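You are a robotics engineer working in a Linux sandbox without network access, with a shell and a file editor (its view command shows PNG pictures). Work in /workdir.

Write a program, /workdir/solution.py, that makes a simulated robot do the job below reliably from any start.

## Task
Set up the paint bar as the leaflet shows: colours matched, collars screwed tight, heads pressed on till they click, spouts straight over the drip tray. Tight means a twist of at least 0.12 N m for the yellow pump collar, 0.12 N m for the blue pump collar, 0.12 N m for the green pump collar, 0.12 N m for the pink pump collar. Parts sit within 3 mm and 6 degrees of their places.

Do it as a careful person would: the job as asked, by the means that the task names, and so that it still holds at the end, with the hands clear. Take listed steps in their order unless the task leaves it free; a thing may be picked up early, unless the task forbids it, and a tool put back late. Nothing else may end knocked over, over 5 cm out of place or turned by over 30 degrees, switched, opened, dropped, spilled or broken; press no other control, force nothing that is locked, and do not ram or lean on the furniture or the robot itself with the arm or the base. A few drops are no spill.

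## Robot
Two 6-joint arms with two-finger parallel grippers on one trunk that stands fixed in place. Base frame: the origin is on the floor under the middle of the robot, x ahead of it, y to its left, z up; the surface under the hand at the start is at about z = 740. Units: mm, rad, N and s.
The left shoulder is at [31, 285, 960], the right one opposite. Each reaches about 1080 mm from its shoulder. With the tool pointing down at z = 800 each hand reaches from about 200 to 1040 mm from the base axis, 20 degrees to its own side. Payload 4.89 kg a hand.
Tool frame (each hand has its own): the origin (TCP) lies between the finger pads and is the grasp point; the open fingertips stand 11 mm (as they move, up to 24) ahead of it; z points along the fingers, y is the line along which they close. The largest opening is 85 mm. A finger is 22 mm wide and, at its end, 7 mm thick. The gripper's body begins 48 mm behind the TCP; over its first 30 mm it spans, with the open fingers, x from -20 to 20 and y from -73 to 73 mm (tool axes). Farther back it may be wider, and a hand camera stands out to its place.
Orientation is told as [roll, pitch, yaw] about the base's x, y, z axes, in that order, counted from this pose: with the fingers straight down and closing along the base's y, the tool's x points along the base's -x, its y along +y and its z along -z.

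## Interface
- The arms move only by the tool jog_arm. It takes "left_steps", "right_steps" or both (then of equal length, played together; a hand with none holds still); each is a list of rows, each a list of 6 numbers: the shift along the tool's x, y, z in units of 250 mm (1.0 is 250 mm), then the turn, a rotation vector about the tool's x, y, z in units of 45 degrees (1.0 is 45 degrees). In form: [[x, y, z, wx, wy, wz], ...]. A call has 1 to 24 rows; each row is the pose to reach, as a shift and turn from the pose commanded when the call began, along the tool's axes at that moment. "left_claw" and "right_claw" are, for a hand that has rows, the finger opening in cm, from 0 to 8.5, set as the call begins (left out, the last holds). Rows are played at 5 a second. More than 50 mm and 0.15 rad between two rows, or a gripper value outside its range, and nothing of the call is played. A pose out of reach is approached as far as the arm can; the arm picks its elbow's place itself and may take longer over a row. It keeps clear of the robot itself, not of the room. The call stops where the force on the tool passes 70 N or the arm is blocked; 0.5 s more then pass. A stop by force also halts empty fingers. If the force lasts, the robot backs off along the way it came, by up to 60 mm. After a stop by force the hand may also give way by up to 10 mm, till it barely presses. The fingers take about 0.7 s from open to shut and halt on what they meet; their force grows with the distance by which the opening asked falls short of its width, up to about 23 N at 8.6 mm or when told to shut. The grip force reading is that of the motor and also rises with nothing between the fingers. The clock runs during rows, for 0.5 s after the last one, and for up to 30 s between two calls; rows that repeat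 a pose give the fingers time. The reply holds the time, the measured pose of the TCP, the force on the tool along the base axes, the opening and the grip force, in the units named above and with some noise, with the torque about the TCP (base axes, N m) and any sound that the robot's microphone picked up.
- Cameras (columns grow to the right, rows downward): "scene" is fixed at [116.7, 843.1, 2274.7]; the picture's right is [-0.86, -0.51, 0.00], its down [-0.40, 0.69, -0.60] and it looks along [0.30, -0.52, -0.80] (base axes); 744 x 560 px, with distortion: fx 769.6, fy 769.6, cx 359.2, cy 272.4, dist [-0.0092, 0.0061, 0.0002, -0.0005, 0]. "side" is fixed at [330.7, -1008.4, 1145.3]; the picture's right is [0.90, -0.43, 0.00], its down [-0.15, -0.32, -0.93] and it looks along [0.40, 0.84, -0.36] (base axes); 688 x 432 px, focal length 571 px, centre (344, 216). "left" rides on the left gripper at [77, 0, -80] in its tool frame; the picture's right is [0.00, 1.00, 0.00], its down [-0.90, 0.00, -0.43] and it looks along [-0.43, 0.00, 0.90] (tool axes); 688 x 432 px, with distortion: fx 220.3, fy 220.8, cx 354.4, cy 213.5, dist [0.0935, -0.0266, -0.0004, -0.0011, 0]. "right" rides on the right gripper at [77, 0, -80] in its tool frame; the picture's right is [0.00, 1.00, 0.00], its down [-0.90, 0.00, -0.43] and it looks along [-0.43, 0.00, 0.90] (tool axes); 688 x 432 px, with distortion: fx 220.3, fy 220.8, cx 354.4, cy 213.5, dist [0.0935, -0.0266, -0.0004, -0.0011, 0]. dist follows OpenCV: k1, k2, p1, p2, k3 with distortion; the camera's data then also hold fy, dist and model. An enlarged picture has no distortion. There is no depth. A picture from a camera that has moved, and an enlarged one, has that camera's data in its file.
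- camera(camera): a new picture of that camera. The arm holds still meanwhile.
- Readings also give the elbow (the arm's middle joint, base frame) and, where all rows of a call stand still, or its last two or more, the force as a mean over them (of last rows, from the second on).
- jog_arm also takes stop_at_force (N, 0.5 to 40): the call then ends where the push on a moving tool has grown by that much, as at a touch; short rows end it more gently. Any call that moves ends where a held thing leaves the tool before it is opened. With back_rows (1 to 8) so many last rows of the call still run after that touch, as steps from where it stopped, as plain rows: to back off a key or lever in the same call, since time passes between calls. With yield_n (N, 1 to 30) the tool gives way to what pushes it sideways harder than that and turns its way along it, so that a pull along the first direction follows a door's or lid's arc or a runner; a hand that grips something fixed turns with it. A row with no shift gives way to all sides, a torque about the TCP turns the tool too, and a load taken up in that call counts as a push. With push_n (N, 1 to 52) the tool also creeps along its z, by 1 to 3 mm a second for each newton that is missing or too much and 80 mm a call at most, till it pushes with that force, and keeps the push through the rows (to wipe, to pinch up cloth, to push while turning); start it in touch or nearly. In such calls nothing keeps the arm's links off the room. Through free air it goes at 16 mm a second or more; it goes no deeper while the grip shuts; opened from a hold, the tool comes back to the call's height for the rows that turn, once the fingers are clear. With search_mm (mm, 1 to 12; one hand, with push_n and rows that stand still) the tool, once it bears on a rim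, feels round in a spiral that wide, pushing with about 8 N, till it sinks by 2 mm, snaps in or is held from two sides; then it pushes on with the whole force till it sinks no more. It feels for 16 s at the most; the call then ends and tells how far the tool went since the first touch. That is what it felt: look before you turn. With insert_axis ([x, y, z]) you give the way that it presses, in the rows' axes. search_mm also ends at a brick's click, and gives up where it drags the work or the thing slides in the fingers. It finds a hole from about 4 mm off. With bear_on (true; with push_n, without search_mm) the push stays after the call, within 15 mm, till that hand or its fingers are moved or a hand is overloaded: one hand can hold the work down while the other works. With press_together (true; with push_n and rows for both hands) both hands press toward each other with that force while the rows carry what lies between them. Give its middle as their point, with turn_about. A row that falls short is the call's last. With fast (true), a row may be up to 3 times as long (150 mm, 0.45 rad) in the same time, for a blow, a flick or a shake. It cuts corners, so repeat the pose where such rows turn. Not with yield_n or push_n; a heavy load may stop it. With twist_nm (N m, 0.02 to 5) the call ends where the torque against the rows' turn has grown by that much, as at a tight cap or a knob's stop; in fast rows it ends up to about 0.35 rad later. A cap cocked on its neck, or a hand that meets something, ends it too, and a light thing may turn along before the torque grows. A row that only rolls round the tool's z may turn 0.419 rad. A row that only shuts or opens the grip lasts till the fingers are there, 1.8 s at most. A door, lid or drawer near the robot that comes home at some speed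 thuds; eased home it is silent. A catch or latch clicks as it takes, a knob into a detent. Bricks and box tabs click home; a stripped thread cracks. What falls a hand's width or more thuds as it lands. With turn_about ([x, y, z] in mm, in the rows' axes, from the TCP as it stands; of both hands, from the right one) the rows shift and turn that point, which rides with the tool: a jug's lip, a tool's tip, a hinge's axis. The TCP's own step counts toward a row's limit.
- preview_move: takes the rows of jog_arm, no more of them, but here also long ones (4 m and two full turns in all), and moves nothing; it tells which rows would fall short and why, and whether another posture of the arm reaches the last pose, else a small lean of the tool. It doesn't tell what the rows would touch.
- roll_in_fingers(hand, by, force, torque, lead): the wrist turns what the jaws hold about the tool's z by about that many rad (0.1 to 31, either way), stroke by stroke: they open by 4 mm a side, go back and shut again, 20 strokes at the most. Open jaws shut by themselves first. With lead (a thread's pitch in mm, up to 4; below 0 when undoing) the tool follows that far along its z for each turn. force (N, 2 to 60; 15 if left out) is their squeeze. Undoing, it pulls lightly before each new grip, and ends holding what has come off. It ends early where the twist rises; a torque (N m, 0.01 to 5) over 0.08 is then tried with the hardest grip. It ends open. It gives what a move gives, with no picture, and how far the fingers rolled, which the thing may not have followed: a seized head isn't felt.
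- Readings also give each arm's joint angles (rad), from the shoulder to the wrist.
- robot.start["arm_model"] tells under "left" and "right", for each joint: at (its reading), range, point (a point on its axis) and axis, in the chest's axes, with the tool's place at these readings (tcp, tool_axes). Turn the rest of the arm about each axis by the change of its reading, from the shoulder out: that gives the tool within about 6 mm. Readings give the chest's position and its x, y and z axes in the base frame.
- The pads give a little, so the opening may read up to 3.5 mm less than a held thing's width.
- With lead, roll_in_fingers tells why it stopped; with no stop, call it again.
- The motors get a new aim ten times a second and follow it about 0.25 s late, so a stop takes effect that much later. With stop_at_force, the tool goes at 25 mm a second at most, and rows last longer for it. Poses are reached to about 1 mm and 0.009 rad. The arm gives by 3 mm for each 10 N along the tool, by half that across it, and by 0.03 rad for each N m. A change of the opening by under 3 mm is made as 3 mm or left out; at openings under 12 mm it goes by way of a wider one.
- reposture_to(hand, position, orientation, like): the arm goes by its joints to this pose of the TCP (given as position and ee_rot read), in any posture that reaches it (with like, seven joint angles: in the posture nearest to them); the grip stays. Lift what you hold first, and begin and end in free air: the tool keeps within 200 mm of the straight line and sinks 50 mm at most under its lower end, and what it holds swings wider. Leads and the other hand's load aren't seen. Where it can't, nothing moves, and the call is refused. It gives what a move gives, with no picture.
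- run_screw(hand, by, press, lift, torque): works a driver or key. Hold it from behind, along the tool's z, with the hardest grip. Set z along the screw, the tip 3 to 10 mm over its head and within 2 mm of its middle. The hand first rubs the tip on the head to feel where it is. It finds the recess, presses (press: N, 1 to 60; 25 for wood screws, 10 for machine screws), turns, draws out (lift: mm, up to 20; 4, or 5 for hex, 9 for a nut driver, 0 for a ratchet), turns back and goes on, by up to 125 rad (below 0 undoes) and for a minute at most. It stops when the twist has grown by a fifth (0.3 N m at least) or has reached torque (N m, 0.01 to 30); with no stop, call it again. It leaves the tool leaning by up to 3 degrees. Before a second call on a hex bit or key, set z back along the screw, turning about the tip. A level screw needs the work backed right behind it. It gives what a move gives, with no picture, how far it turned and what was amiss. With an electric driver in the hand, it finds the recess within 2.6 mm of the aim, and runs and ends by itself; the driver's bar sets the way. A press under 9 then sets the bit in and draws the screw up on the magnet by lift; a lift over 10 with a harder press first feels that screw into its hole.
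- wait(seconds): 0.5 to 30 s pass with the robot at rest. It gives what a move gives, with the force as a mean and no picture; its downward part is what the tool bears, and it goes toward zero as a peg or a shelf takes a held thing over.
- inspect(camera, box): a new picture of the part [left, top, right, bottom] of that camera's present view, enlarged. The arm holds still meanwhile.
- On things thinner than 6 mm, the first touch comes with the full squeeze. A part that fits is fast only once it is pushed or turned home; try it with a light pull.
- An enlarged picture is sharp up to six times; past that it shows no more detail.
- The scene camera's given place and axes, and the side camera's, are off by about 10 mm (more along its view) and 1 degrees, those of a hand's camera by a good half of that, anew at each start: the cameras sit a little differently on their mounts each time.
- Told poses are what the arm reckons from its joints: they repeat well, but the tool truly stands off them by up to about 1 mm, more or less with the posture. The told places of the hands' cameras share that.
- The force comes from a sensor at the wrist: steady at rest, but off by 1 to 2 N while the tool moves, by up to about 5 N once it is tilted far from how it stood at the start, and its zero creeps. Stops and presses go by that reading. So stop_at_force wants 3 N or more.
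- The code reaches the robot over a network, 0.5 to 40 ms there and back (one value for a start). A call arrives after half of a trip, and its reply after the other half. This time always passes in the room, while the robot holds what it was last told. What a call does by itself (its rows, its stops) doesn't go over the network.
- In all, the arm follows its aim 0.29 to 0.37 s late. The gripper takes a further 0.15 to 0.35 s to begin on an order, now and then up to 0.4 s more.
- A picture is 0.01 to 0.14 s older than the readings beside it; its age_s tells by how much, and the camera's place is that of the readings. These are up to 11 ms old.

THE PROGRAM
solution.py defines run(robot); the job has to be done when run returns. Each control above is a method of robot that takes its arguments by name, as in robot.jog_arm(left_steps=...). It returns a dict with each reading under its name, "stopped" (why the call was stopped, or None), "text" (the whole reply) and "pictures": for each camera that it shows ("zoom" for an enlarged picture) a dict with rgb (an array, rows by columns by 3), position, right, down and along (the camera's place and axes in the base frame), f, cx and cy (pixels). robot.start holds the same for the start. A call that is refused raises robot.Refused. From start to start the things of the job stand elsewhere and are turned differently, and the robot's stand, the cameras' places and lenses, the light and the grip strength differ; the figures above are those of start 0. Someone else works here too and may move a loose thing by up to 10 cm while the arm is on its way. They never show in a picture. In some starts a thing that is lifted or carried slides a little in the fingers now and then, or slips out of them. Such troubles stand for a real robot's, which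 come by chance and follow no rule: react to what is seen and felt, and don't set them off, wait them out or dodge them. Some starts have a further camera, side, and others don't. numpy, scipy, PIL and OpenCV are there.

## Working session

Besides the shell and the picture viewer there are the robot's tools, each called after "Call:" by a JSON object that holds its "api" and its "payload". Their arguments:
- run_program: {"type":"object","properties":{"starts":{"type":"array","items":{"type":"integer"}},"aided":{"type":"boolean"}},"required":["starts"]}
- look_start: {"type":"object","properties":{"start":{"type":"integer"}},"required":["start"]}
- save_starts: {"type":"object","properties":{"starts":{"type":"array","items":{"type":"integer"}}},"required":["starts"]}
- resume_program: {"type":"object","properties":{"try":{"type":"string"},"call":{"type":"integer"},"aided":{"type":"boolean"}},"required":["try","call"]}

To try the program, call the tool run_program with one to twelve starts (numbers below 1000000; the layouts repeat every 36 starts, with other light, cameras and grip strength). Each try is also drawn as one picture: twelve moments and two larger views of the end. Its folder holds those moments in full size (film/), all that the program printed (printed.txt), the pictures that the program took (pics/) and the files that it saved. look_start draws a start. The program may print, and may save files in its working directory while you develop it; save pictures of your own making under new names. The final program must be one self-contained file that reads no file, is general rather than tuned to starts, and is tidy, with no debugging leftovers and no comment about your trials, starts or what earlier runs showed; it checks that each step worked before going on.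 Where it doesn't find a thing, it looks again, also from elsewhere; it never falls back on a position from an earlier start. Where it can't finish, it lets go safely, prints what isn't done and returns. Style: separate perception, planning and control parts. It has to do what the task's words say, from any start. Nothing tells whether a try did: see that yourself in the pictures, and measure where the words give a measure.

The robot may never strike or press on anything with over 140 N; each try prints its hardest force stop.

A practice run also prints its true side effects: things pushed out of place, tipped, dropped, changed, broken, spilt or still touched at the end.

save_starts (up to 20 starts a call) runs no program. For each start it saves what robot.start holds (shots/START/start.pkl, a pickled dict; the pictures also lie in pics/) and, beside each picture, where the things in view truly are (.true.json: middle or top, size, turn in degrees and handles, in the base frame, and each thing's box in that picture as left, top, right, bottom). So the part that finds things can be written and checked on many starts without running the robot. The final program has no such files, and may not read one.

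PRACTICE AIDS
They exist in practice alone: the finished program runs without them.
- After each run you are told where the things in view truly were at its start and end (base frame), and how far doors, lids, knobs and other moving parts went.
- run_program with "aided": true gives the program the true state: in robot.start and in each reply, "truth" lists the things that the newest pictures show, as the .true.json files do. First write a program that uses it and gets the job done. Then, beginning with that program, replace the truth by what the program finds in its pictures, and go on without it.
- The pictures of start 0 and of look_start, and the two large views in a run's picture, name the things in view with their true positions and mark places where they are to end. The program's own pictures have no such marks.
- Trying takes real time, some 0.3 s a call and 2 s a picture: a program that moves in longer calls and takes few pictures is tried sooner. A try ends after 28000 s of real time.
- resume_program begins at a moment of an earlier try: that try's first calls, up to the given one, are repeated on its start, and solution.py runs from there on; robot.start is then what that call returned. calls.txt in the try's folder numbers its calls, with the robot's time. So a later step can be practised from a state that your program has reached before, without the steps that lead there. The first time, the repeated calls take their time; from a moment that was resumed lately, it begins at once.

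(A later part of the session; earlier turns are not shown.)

```bash
cd /workdir && cat src/20_perception.py
```

```text
# ======================================================================================
# Perception: pictures, a coarse search by colour, and a fine fit of outlines to edges
# ======================================================================================

LOOKS = (None, "shiny", "table", "white", "wood", "dark") + COLOURS
HUES = {"yellow": (39, 64, 0.56), "blue": (200, 245, 0.33), "green": (80, 160, 0.27),
        "pink": (-45, 11, 0.2), "wood": (20, 48, 0.24)}
TOLD_MOUNT = frame((77, 0, -80)) @ turn("y", -25.49) @ turn("z", 90)


class Camera:
    """What has been learnt about one hand's camera: its colour cast and its true mounting."""

    def __init__(self, picture):
        self.lens = {key: picture.get(key) for key in ("f", "fy", "cx", "cy", "dist")}
        self.size = picture["rgb"].shape[1::-1]
        self.correction = EYE
        pixels = picture["rgb"].reshape(-1, 3)[::7].astype(float)
        top = pixels.max(1)
        grey = np.median(pixels[(np.ptp(pixels, axis=1) < 0.3 * top) & (top > 60) & (top < 200)], 0)
        self.gains = (grey.mean() / grey).astype(np.float32)

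    def box_round(self, tool, points):
        """The part of the picture, in its proportions, in which these points show."""
        local = carry(inv(tool @ TOLD_MOUNT @ self.correction), points)
        flat = np.clip(local[:, :2] / np.maximum(local[:, 2:], 20), -1.6, 1.6)
        k1, k2 = (0, 0) if self.lens["dist"] is None else self.lens["dist"][:2]
        square = np.minimum((flat ** 2).sum(1, keepdims=True), 2.5)
        pixels = flat * (1 + k1 * square + k2 * square ** 2) * self.lens["f"]
        pixels = np.clip(pixels + (self.lens["cx"], self.lens["cy"]), 0, self.size)
        size = np.array(self.size) * np.clip((np.ptp(pixels, axis=0) / self.size).max(), 0.2, 1)
        corner = np.clip((pixels.min(0) + pixels.max(0) - size) / 2, 0, self.size - size)
        return [int(v) for v in np.r_[corner, corner + size]]


class View:
    """One picture of a hand's camera, without distortion, with its pixels sorted by look."""

    def __init__(self, camera, picture, tool, gap):
        self.camera, self.tool, self.fingers = camera, tool, gripper(round(gap))
        self.f = picture["f"]
        self.matrix = np.array([[self.f, 0, picture["cx"]], [0, self.f, picture["cy"]], [0, 0, 1]])
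        rgb = picture["rgb"]
        if picture.get("dist") is not None:
            lens = self.matrix.copy()
            lens[1, 1] = picture["fy"]
            rgb = cv2.undistort(rgb, lens, np.array(picture["dist"]), None, self.matrix)
        left, _, right = np.linalg.svd(np.c_[picture["right"], picture["down"], picture["along"]])
        self.told = frame(picture["position"])
        self.told[:3, :3] = left @ right
        self.rgb = rgb
        self.zoom = self.f / camera.lens["f"]
        self.open = (cv2.erode(rgb.max(2), np.ones((5, 5))) > 0) & ~self.covered(
            [carry(tool, piece.corners) for piece in self.fingers.outlines], 2)
        self.looks = self.sort_pixels()

    @property
    def pose(self):
        return self.told @ self.camera.correction

    def project(self, points):
        """Pixels and depths of points."""
        local = carry(inv(self.pose), points)
        return local @ self.matrix[:2].T / np.maximum(local[..., 2:], 1), local[..., 2]

    def covered(self, clouds, margin):
        """Mask of the pixels within margin of the outlines of these convex point sets."""
        mask = np.zeros(self.rgb.shape[:2], np.uint8)
        for cloud in clouds:
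            pixels, depths = self.project(cloud)
            if depths.max() > 10:
                hull = cv2.convexHull(np.clip(pixels, -20000, 20000).round().astype(np.int32))
                cv2.fillConvexPoly(mask, hull, 1)
        return cv2.dilate(mask, np.ones((2 * int(margin) + 1,) * 2, np.uint8)) > 0

    def sort_pixels(self):
        balanced = cv2.GaussianBlur(self.rgb.astype(np.float32), (0, 0), 0.6) * self.camera.gains / 255
        hue, saturation, value = cv2.split(cv2.cvtColor(balanced, cv2.COLOR_RGB2HSV))
        hue = np.where(hue > 290, hue - 360, hue)
        grey = (saturation < 0.2) & (value > 0.17)
        level = np.median(value[grey & self.open]) if (grey & self.open).mean() > 0.05 else 0.5
        width = 2 * int(7 * self.zoom) + 1
        ground = cv2.morphologyEx(value, cv2.MORPH_OPEN, np.ones((width, width), np.uint8))
        brown = (hue > 5) & (hue < 38) & (saturation > 0.22) & (value > 0.07)
        masks = {"table": grey & self.open,
                 "white": self.open & (saturation < 0.22) & (value > 0.4) & (value > 0.8 * level)
                 & ((value > 1.3 * ground) | (value > min(1.45 * level, 0.8)))}
        for look in ("wood",) + COLOURS:
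            low, high, least = HUES[look]
            masks[look] = (hue > low) & (hue < high) & (saturation > least) & (value > 0.12)
        masks["pink"] &= value > 0.62 * level
        masks["dark"] = brown & (value < 0.9 * level) & (hue < 29) & ~masks["pink"]
        looks = np.zeros(value.shape, np.uint8)
        for look, mask in masks.items():
            looks[mask] = LOOKS.index(look)
        return looks

    def evidence(self, look, known):
        """Per pixel: +1 where this look shows and no known thing explains it, less on bare table."""
        clouds = []
        for body in known:
            if body.kind == "stand" and look in COLOURS:
                clouds += [carry(body.pose, patch) for patches in LABELS for patch in patches]
            elif (look == body.colour or body.kind == "leaflet" or look == "shiny" and body.kind != "stand"
                  or look == "white" and body.kind in ("bottle", "pump")
                  or look == "dark" and body.kind == "stand"):
                clouds += [carry(body.pose, piece.corners) for piece in body.shape.outlines]
        free = ~self.covered(clouds, 2 * self.zoom)
        bare = self.looks == LOOKS.index("table")
        if look == "shiny":
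            shade = np.log(cv2.GaussianBlur(self.rgb.min(2).astype(np.float32), (0, 0), 0.7 * self.zoom) + 20)
            kernel = np.ones((2 * int(2.5 * self.zoom) + 1,) * 2, np.uint8)
            ridge = cv2.morphologyEx(shade, cv2.MORPH_TOPHAT, kernel) * (self.looks <= LOOKS.index("white"))
            ridge = cv2.dilate(ridge * self.open, np.ones((2 * int(self.zoom) + 1,) * 2, np.uint8))
            return ((np.clip(ridge / 0.12, 0, 1.3) - 0.3) * (free & self.open)).astype(np.float32)
        shows = (self.looks == LOOKS.index(look)) & free
        return shows - np.float32(0.5 if look == "white" else 1.5) * bare

    def warp(self, image, origin, step, counts, height):
        """The image as it falls on a grid in the level plane of origin at this height."""
        local = inv(self.pose) @ origin
        mapping = self.matrix @ np.c_[local[:3, :2] * step, local[:3, 3] + local[:3, 2] * height]
        flat = cv2.warpPerspective(image, mapping, counts, flags=cv2.INTER_LINEAR | cv2.WARP_INVERSE_MAP)
        depth = mapping[2, 0] * np.arange(counts[0]) + mapping[2, 1] * np.arange(counts[1])[:, None]
        return flat * (depth > 20 - mapping[2, 2])


def ring(radius, z, count=8):
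    angles = np.arange(count) * 2 * np.pi / count
    return np.c_[radius * np.cos(angles), radius * np.sin(angles), np.full(count, z)]


def fence(half_x, half_y, z, count):
    ys, xs = np.linspace(-half_y, half_y, count), np.linspace(-half_x, half_x, 5)[1:-1]
    return np.r_[block((half_x, -half_x), ys, (z,)), block(xs, (half_y, -half_y), (z,))]


# Points of each thing, in groups of (look, weight, points). The very first point is its anchor;
# a group of negative weight lies just outside the thing.
MARKS = {
    "stand": [("wood", 1, np.r_[[(-6, 0, 12)], fence(66, 161, 4, 7), block((2, 66), (-161, 0, 161), (32,))]),
              ("wood", -0.4, fence(86, 181, 4, 7))],
    "holder": [("dark", 1, np.r_[[(0, 0, 76)], fence(20, 121, 76, 7), fence(32, 121, 4, 7)]),
               ("dark", -0.4, fence(44, 141, 76, 7))],
    "leaflet": [("white", 1, np.r_[[(-88, 0, 16)], block((-88,), np.linspace(-202, 202, 12), (16,)),
                                   block((-59,), (-202, 202), (80,)), block((-29,), (-202, 202), (144,))]),
                ("white", -0.4, np.r_[block((-112,), np.linspace(-200, 200, 7), (0,)),
                                      block((-88,), (-226, 226), (16,)), block((-59,), (-226, 226), (80,))])],
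    "bottle": [("paint", 1, np.r_[[(0, 0, 12)], block((-20, 20), (-20, 20), (4, 28, 56, 80)), ring(20, 4, 4)]),
               ("white", 0.15, ring(9, 96, 4))],
    "pump": [("paint", 1, np.r_[[(0, 0, 0)], ring(14, -7), ring(14, 7)]),
             ("white", 0.8, block((0,), (0,), (-76, -68, -60, -52, -44, -36, -28, 22, 27)))],
    "head": [("paint", 1, np.r_[[(0, 0, 12)], ring(9.5, 4, 6), ring(9.5, 16, 6),
                                block(np.linspace(20, 54, 7), (0,), (14,))])],
    "tray": [("shiny", 1, np.r_[[(22, 0, 20)], fence(22, 141, 20, 12)]), ("shiny", -0.3, fence(36, 154, 0, 12))],
}


def search(body, views, known, origin, half_size, stances, step=4.0, keep=3):
    """The best few poses of body among the stances, slid about in the level plane of origin."""
    looks = [body.colour if look == "paint" else look for look, _, _ in MARKS[body.kind]]
    cells = [np.round(carry(stances, points) / step).astype(int) for _, _, points in MARKS[body.kind]]
    anchors, every = cells[0][:, 0], np.concatenate(cells, 1)
    pad = np.abs(every - anchors[:, None])[..., :2].max() + 1
    counts = tuple(int(v) for v in 2 * np.array(half_size) // step + 2 * pad)
    corner = origin @ shift(*(-step * (np.array(counts) // 2)))
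    levels = np.unique(every[..., 2])
    volumes = {}
    for look in set(looks):
        images = [view.evidence(look, known) for view in views]
        volumes[look] = np.array([sum(view.warp(image, corner, step, counts, level * step)
                                      for view, image in zip(views, images)) for level in levels])
    offsets = [(np.searchsorted(levels, group[..., 2]) * counts[1] + group[..., 1] - anchors[:, 1:2])
               * counts[0] + group[..., 0] - anchors[:, :1] for group in cells]
    found = []
    for level in np.unique(anchors[:, 2]):
        inner = volumes[looks[0]][np.searchsorted(levels, level), pad:-pad, pad:-pad]
        best = np.argsort(-inner, axis=None)[:4000]
        rows, columns = np.array(np.unravel_index(best[inner.flat[best] > 0.3], inner.shape)) + pad
        seeds, chosen = rows * counts[0] + columns, np.flatnonzero(anchors[:, 2] == level)
        for batch in np.array_split(chosen, 1 + len(chosen) * len(seeds) // 20000) if len(seeds) else ():
            scores = sum(weight * volumes[look].ravel()[seeds[:, None] + offset[batch, None]].mean(-1)
                         for look, (_, weight, _), offset in zip(looks, MARKS[body.kind], offsets))
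            for k, score, i in zip(batch, scores.max(1), scores.argmax(1)):
                found.append((score, (np.array([columns[i], rows[i]]) - anchors[k, :2]) * step, k))
    poses = []
    for score, slide, k in sorted(found, key=lambda entry: -entry[0])[:400]:
        pose = corner @ shift(*slide) @ stances[k]
        if score > 0 and all(mismatch(body, pose, other) > 25 for other in poses):
            poses.append(pose)
            if len(poses) == keep:
                break
    return poses


SYMMETRIES = {"bottle": turn("z", np.arange(0, 360, 90)), "pump": turn("z", np.arange(0, 360, 15)),
              "tray": turn("z", [0, 180]), "holder": turn("z", [0, 180])}


def mismatch(body, first, second):
    """The largest distance between the same corners of body at two poses."""
    twins = carry(second @ SYMMETRIES.get(body.kind, EYE[None]), body.shape.box)
    return norm(twins - carry(first, body.shape.box), axis=-1).max(-1).min()


def most_alike(poses, pose):
    """The one of these poses that is turned least from pose."""
    return poses[np.argmax((poses[:, :3, :3] * pose[:3, :3]).sum((1, 2)))]


def hidden(eye, points, planes, margin):
    """Which points have one of these convex solids, grown by margin, between them and the eye."""
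    near = planes[..., :3] @ eye + planes[..., 3] - margin
    far = np.tensordot(points, planes[..., :3], (1, 2)) + planes[..., 3] - margin
    crossing = near / np.where(near == far, 1e-9, near - far)
    enter = np.where(far <= near, crossing, 0).max(-1)
    leave = np.where(far > near, crossing, 1).min(-1)
    return (np.maximum(enter, 0) < np.minimum(leave, 1)).any(-1)


Trace = namedtuple("Trace", "points pixels normals depths looks")


def trace(view, body, others, with_rims):
    """Points of the body's outline that this view should show, with their outward normals."""
    shape, eye = body.shape, carry(inv(body.pose), view.pose[:3, 3])[0]
    parts = [(piece.corners, piece) for piece in shape.outlines]
    parts += [(rim, None) for rim in shape.rims
              if not parts or with_rims and (eye[2] > rim[0, 2] + 20 if rim[0, 2] else eye[2] < -20)]
    points, tangents, looks = [], [], []
    for corners, piece in parts:
        local = carry(inv(along(eye, corners.mean(0))), corners)
        flat = (local[:, :2] / np.maximum(local[:, 2:], 5)).astype(np.float32)
        loop = corners[cv2.convexHull(flat, returnPoints=False)[:, 0]]
        sides = np.roll(loop, -1, 0) - loop
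        ends = np.cumsum(norm(sides, axis=1))
        pitch = max(3 * norm(corners.mean(0) - eye) / view.f, ends[-1] / 160)
        stations = np.arange(pitch / 2, ends[-1], pitch)
        k = np.searchsorted(ends, stations)
        spots = loop[k] + sides[k] - unit(sides[k]) * (ends[k] - stations)[:, None]
        own = [other.planes for other in shape.outlines if other is not piece]
        seen = ~hidden(eye, spots, np.array(own), -0.3 if piece is None else 0.3) if own else k >= 0
        points.append(spots[seen])
        tangents.append(unit(sides[k])[seen])
        looks += [LOOKS.index(body.look_of(piece))] * seen.sum()
    points, tangents, looks = np.concatenate(points), np.concatenate(tangents), np.array(looks, int)
    world = carry(body.pose, points)
    pixels, depths = view.project(world)
    ahead = unit(view.project(carry(body.pose, points + 0.1 * tangents))[0] - pixels)
    seen = (depths > 20) & ((pixels > 5) & (pixels < np.array(view.rgb.shape[1::-1]) - 6)).all(1)
    shades = [(view.tool, view.fingers.planes[:len(view.fingers.outlines)], view.fingers)]
    for pose, planes, solid in shades + [(other.pose, other.shape.planes, other.shape) for other in others]:
        local, source = carry(inv(pose), world[seen]), carry(inv(pose), view.pose[:3, 3])[0]
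        near = ~((np.maximum(local, source) < solid.low - 2) | (np.minimum(local, source) > solid.high + 2)).any(1)
        if near.any():
            seen[np.flatnonzero(seen)[near]] = ~hidden(source, local[near], planes, 1.0)
    normals = np.c_[ahead[:, 1], -ahead[:, 0]]
    return Trace(points[seen], pixels[seen], normals[seen], depths[seen], looks[seen])


def find_edges(view, line, radius):
< truncated lines 264-345 >
....3 * radius * view.f / depths, 0.5))
                rows.append(np.c_[pull, np.cross(world - centre, pull), mounting] * weight[:, None])
                errors.append(error * weight)
            rows, errors = np.concatenate(rows), np.concatenate(errors)
            move, rotvec, *remount = -np.linalg.solve(rows.T @ rows, rows.T @ errors).reshape(4, 3)
            for body in bodies:
                body.pose = frame(centre + move, rotvec) @ frame(-centre) @ body.pose
            if camera:
                camera.correction = camera.correction @ frame(*remount)


def agreement(bodies, views, scenery):
    """The share of the bodies' outlines, as far as they should show, that lies on edges."""
    hits, length = 0.0, 0.0
    for view, _, line in traces(bodies, views, scenery, True):
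        offsets, worth = find_edges(view, line, 2.5)
        hits += worth[np.abs(offsets) < np.maximum(0.9 * view.f / line.depths, 1.0)].sum()
        length += len(offsets)
    return hits / (length + 10)


def refine(bodies, start, spread, views, scenery, radii, axes=EYE):
    """Fits copies of the bodies, beginning with the first at start; gives the agreement and its pose."""
    trial = [body.at(start @ inv(bodies[0].pose) @ body.pose) for body in bodies]
    fit(trial, spread, views, scenery, radii, axes)
    return agreement(trial, views, scenery), trial[0].pose


def best_of(entries):
    """The entry with the highest first item."""
    return max(entries, key=lambda entry: entry[0])


def spun(poses, start, stop, step):
    """Each of these poses at a range of turns about the vertical."""
    return (turn("z", np.arange(start, stop, step))[:, None] @ np.array(poses)).reshape(-1, 4, 4)


def resting(up, height):
    """The pose in which this direction of a thing points up and its origin is this high."""
    return shift(z=height) @ inv(along((0, 0, 0), up))


FALLEN = {"head": [resting((-0.157, side, -0.05), 12.3) for side in (0.985, -0.985)]
          + [resting(-UP, HEAD_HEIGHT)],
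          "bottle": list(resting((1, 0, 0), 23) @ SYMMETRIES["bottle"])}
# How each thing may lie on the table: first the usual ways, then those after a fall.
STANCES = {
    "stand": [spun([EYE], -80, 80, 3)],
    "holder": [spun([EYE], 0, 180, 3)],
    "leaflet": [spun([EYE], -45, 45, 3)],
    "tray": [spun([EYE], 0, 360, 1.5), spun([shift(z=z) for z in (8, 16)], 0, 360, 1.5)],
    "bottle": [spun([EYE], 0, 90, 6),
               np.r_[spun([shift(z=z) for z in (8, 16, 36)], 0, 90, 6),
                     spun([shift(z=z) @ turn("y", lean) for z in (23, 35, 47, 59)
                           for lean in (60, 75, 90, 105)], 0, 360, 8)]],
    "pump": [spun([shift(z=z) @ turn("y", 88) for z in (16.5, 24.5)], 0, 360, 4),
             spun([shift(z=z) @ turn("y", lean) for z in range(16, 112, 4) for lean in range(0, 150, 8)
                   if -30 * np.cos(np.radians(lean)) < z > 80 * np.cos(np.radians(lean))], 0, 360, 8)],
    "head": [spun([EYE], 0, 360, 6),
             spun([shift(z=z) @ stance for z in (0, 8, 16, 36) for stance in [EYE] + FALLEN["head"]], 0, 360, 8)],
}
WORK_AREA = (shift(780, 0, TABLE), (440, 700))
SURE = {"stand": 0.45, "holder": 0.4, "leaflet": 0.3, "tray": 0.55, "bottle": 0.5, "pump": 0.45, "head": 0.5}


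def misfit(body, others):
    """How far body hangs in the air, or how deep it lies in the table or in another thing."""
    skin = carry(body.pose, body.shape.skin)
    solid = [other for other in others if other.colour is None or other.colour != body.colour]
    touching = min(distances(skin[None], others, 20)[0], skin[:, 2].min() - TABLE)
    return max(touching, -distances(skin[None], solid, 20)[0], TABLE - skin[:, 2].min())


def propped(body, pose, degrees):
    """This pose of a head or a pump, with its thin end raised."""
    hinge = unit(np.cross(pose[:3, :3] @ body.shape.box.mean(0), UP))
    return frame(pose[:3, 3], hinge * np.radians(degrees)) @ frame(-pose[:3, 3]) @ pose


def spread_of(body):
    """How freely a body at its present pose may have shifted and turned."""
    if body.kind == "pump":
        return LYING if body.pose[2, 3] < TABLE + 19 else UNSETTLED
    return RESTING if body.pose[2, 3] < TABLE + 3 and body.pose[2, 2] > 0.998 else UNSETTLED


def find(body, views, known, hints, origin, half_size):
    """Looks for body at the hinted poses and round origin; gives the best score and pose."""
    known = [other for other in known if other.name != body.name]
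    radii = (14, 8, 5, 3) if body.kind == "leaflet" else COARSE

    def rated(start, handicap):
        trial = body.at(start)
        score, trial.pose = refine([trial], start, spread_of(trial), views, known, radii)
        return score - handicap - 0.03 * max(misfit(trial, known) - 2, 0), trial.pose

    tries = [(0.0, None)] + [rated(hint, 0) for hint in hints]
    for unusual, stances in enumerate(STANCES[body.kind]):
        if not unusual or best_of(tries)[0] < (0.82 if hints else SURE[body.kind] + 0.2):
            tries += [rated(pose, 0.05 * unusual) for pose in search(body, views, known, origin, half_size, stances)]
    pose = best_of(tries)[1]
    if pose is not None and body.kind in ("head", "pump") and misfit(body.at(pose), known) > 2:
        tries += [rated(propped(body, pose, degrees), 0.05) for degrees in (12, 24, 36)]
    return best_of(tries)


def calibrate(camera, stand, views):
    """Learns the camera's mounting from its views of the stand."""
    own = [view for view in views if view.camera is camera]
    fit([stand], RESTING, own, [], (16, 12, 9, 6, 4, 3, 2, 1.5, 1.2), camera=camera)
    return agreement([stand], own, [])


def settled(body, pose):
    """The pose in which a fallen body rests on the table, if there is one near this pose."""
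    for stance in FALLEN.get(body.kind, ()):
        spin = pose[:2, :3] @ stance[:2, :3].T
        rest = frame(rotvec=UP * np.arctan2(spin[1, 0] - spin[0, 1], spin.trace())) @ stance
        rest = shift(*carry(pose - rest, body.shape.box).mean(0)[:2], TABLE) @ rest
        if mismatch(body, pose, rest) < 5.5:
            return rest
    return pose


def levelled(pose):
    """The same pose of a round thing, rolled about its axis till its y axis is level."""
    axis = pose[:3, 2]
    if abs(axis[2]) > 0.99:
        return pose
    across, level = unit(np.cross(UP, axis)), pose.copy()
    level[:3, :3] = np.c_[np.cross(across, axis), across, axis]
    return level


class Scene:
    """Everything that is known about the things on the table."""

    def __init__(self):
        self.stand, self.tray, self.room = Body("stand"), Body("tray"), Body("room")
        self.leaflet, self.holder = Body("leaflet"), Body("holder")
        self.bottles, self.pumps, self.heads = (
            {colour: Body(kind, colour) for colour in COLOURS} for kind in ("bottle", "pump", "head"))
        self.parts = [*self.bottles.values(), *self.pumps.values(), *self.heads.values(), self.tray]
        self.pockets = {}
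        self.seated = []

    @property
    def known(self):
        bodies = [self.stand, self.room, self.leaflet, self.holder] + self.parts
        return [body for body in bodies if body.pose is not None]

    def others(self, body):
        return [other for other in self.known if other is not body]

    def put(self, body, pose):
        """Notes a new pose; what is seated in the stand goes with it."""
        if body is self.stand and body.pose is not None:
            for part in self.seated:
                part.pose = pose @ inv(body.pose) @ part.pose
        if body.kind in SYMMETRIES and body.pose is not None:
            pose = most_alike(pose @ SYMMETRIES[body.kind], body.pose)
        body.pose = levelled(pose) if body.kind == "pump" else settled(body, pose)

    def read_labels(self, views):
        """Gives each colour the pocket whose label shows it."""
        votes = np.zeros((len(LABELS), len(COLOURS)))
        for view, (k, patches) in product(views, enumerate(LABELS)):
            shown = view.looks[view.covered([carry(self.stand.pose, patches[0])], 0)]
            votes[k] += [(shown == LOOKS.index(colour)).sum() / (len(shown) + 10) for colour in COLOURS]
        self.pockets = {COLOURS[c]: k for k, c in zip(*linear_sum_assignment(-votes))}

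    def group(self, body):
        """A body, with what moves when it does."""
        return [body] + (self.seated if body is self.stand else [])

    def locate(self, body, views, within=None, least=0.0):
        """Searches for body, everywhere or within a distance of where it was; tells if it is found."""
        area = (shift(*body.pose[:2, 3], TABLE), (within, within)) if within else WORK_AREA
        hints = [] if body.pose is None else [body.pose]
        if hints and body in self.parts and self.base_of(body) in [self.stand] + self.seated:
            heights = {"pump": (0, 7, 13), "head": (0, 7.5), "tray": (0, 4)}.get(body.kind, (0,))
            turns = range(0, 360, 30) if body.kind == "head" else (0,)
            hints += [self.nearest_place(body) @ shift(z=height) @ turn("z", angle)
                      for height, angle in product(heights, turns)]
        if hints and body is self.tray:
            hints += list(body.pose @ shift(y=np.array([-16, -8, 8, 16])))
        scenery = [other for other in self.known if other not in self.group(body)[1:]]
        score, pose = find(body, views, scenery, hints, *area)
        if score < max(SURE[body.kind], least):
            return False
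        self.put(body, pose)
        return True

    def confirm(self, body, view, spread=None):
        """Refines the pose of body from one view; gives the agreement, or 0 if it is not about there."""
        group, on_stem = self.group(body), body.kind == "head" and spread is not None
        if body is self.stand or spread is UNMOVED:
            score, pose = refine(group, body.pose, UNMOVED, [view], self.known, NEAR)
            if score < 0.7 and body is self.stand:
                moved, shifted = refine(group, body.pose, RESTING, [view], self.known, FINE)
                score, pose = (moved, shifted) if moved > max(score + 0.15, 0.55) else (score, pose)
        else:
            starts = body.pose @ SWIVELS if on_stem else [body.pose]
            score, pose = best_of(refine(group, start, spread or spread_of(body), [view], self.known, FINE)
                                  for start in starts)
        if score < SURE[body.kind] + (0.03 if on_stem else -0.05):
            return 0.0
        self.put(body, pose)
        return score

    def follow(self, body, view):
        """Checks in one view whether body has stayed or been moved nearby; tells if it is seen."""
        score = self.confirm(body, view)
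        if body is self.tray:
            return self.locate(body, [view], 140, score + 0.04) or score > 0
        return score > 0.7 or self.locate(body, [view], 140, score + 0.1) or score > 0

    def follow_moves(self, view, besides):
        """Finds other loose things again that this view should show and does not; tells if any has moved."""
        moved = False
        for body in [self.stand, self.holder] + self.parts:
            if body.pose is None or body in self.seated or body is besides:
                continue
            group, before = self.group(body), body.pose
            shown = sum((line.depths < 400).sum() for _, _, line in traces(group, [view], self.known, False))
            if shown > 40 and agreement(group, [view], self.known) < 0.3 and not self.confirm(body, view):
                self.locate(body, [view], 140, SURE[body.kind] + 0.15)
            moved |= mismatch(body, before, body.pose) > 6
        return moved

    def in_hand(self, body, view, held):
        """The pose of a held body in the tool frame, given the one that it had."""
        def refined(slip, spread, radii):
            return refine([body], view.tool @ slip @ held, spread, [view], self.known, radii, view.tool)

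        score, pose = refined(EYE, GRIPPED, FINE[1:])
        if score < 0.8:
            pads = held[:3, 3] * (1, 0, 1) if body.kind in ("pump", "head") else UP * 12
            slips = [frame(pads + (x, 0, z)) @ turn("y", angle) @ frame(-pads) for x, z, angle in
                     product((0, -10, 10), range(0, 41 if body.kind == "bottle" else 11, 10), (0, -20, 20))]
            spread = SLIPPED
            if body.kind == "head":
                slips, spread = [slip @ held @ swivel @ inv(held) for slip in slips for swivel in SWIVELS[:5]], ROLLED
            better, slipped = best_of(refined(slip, spread, (8,) + FINE) for slip in slips)
            if better > max(score + 0.1, 0.55):
                score, pose = better, slipped
        return inv(view.tool) @ pose if score > 0.45 else held

    def base_of(self, part):
        """The body that this part is fitted to."""
        return {"pump": self.bottles, "head": self.pumps}.get(part.kind, {}).get(part.colour, self.stand)

    def places(self, part):
        """The poses, all alike, at which a part belongs."""
        base = self.base_of(part).pose
        if part.kind == "bottle":
            seat = base @ shift(POCKET_X, POCKET_YS[self.pockets[part.colour]], POCKET_FLOOR)
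        elif part.kind == "tray":
            seat = base @ shift(RECESS_X, 0, RECESS_FLOOR)
        else:
            seat = frame(carry(base, UP * (COLLAR_SEAT if part.kind == "pump" else HEAD_SEAT))[0])
            seat[:3, :3] = (self.stand.pose @ turn("z", 180))[:3, :3]
        return seat @ SYMMETRIES.get(part.kind, EYE[None])

    def nearest_place(self, part):
        return most_alike(self.places(part), part.pose)

    def misplacement(self, part):
        """How far a part is beside its place and above it, in mm, and how it leans and is turned, in degrees."""
        error = twist_of(inv(self.nearest_place(part)) @ part.pose)
        lean = angle_between(part.pose[:3, 2], UP)
        return norm(error[:2]), error[2], lean, 0.0 if part.kind == "pump" else np.degrees(abs(error[5]))

    def note_seating(self, part):
        """Notes and tells whether a part stands at its place, so that it need not be carried again."""
        base = self.base_of(part)
        limits = {"pump": (6, 17, 25, 180), "head": (4, 10.5, 15, 180)}.get(part.kind, (2.4, 2.6, 4, 4))
        seated = (base is self.stand or base in self.seated) and (np.abs(self.misplacement(part)) <= limits).all()
        self.seated = [other for other in self.seated if other is not part] + [part] * bool(seated)
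        if seated and part.kind in ("bottle", "tray"):
            part.pose = self.nearest_place(part)
        return seated

    def when_finished(self):
        """The bodies as they will stand once the job is done."""
        future = Scene()
        future.pockets = self.pockets
        for name in ("stand", "room", "leaflet", "holder"):
            getattr(future, name).pose = getattr(self, name).pose
        for part in future.parts:
            part.pose = future.places(part)[0]
        return future.known
```

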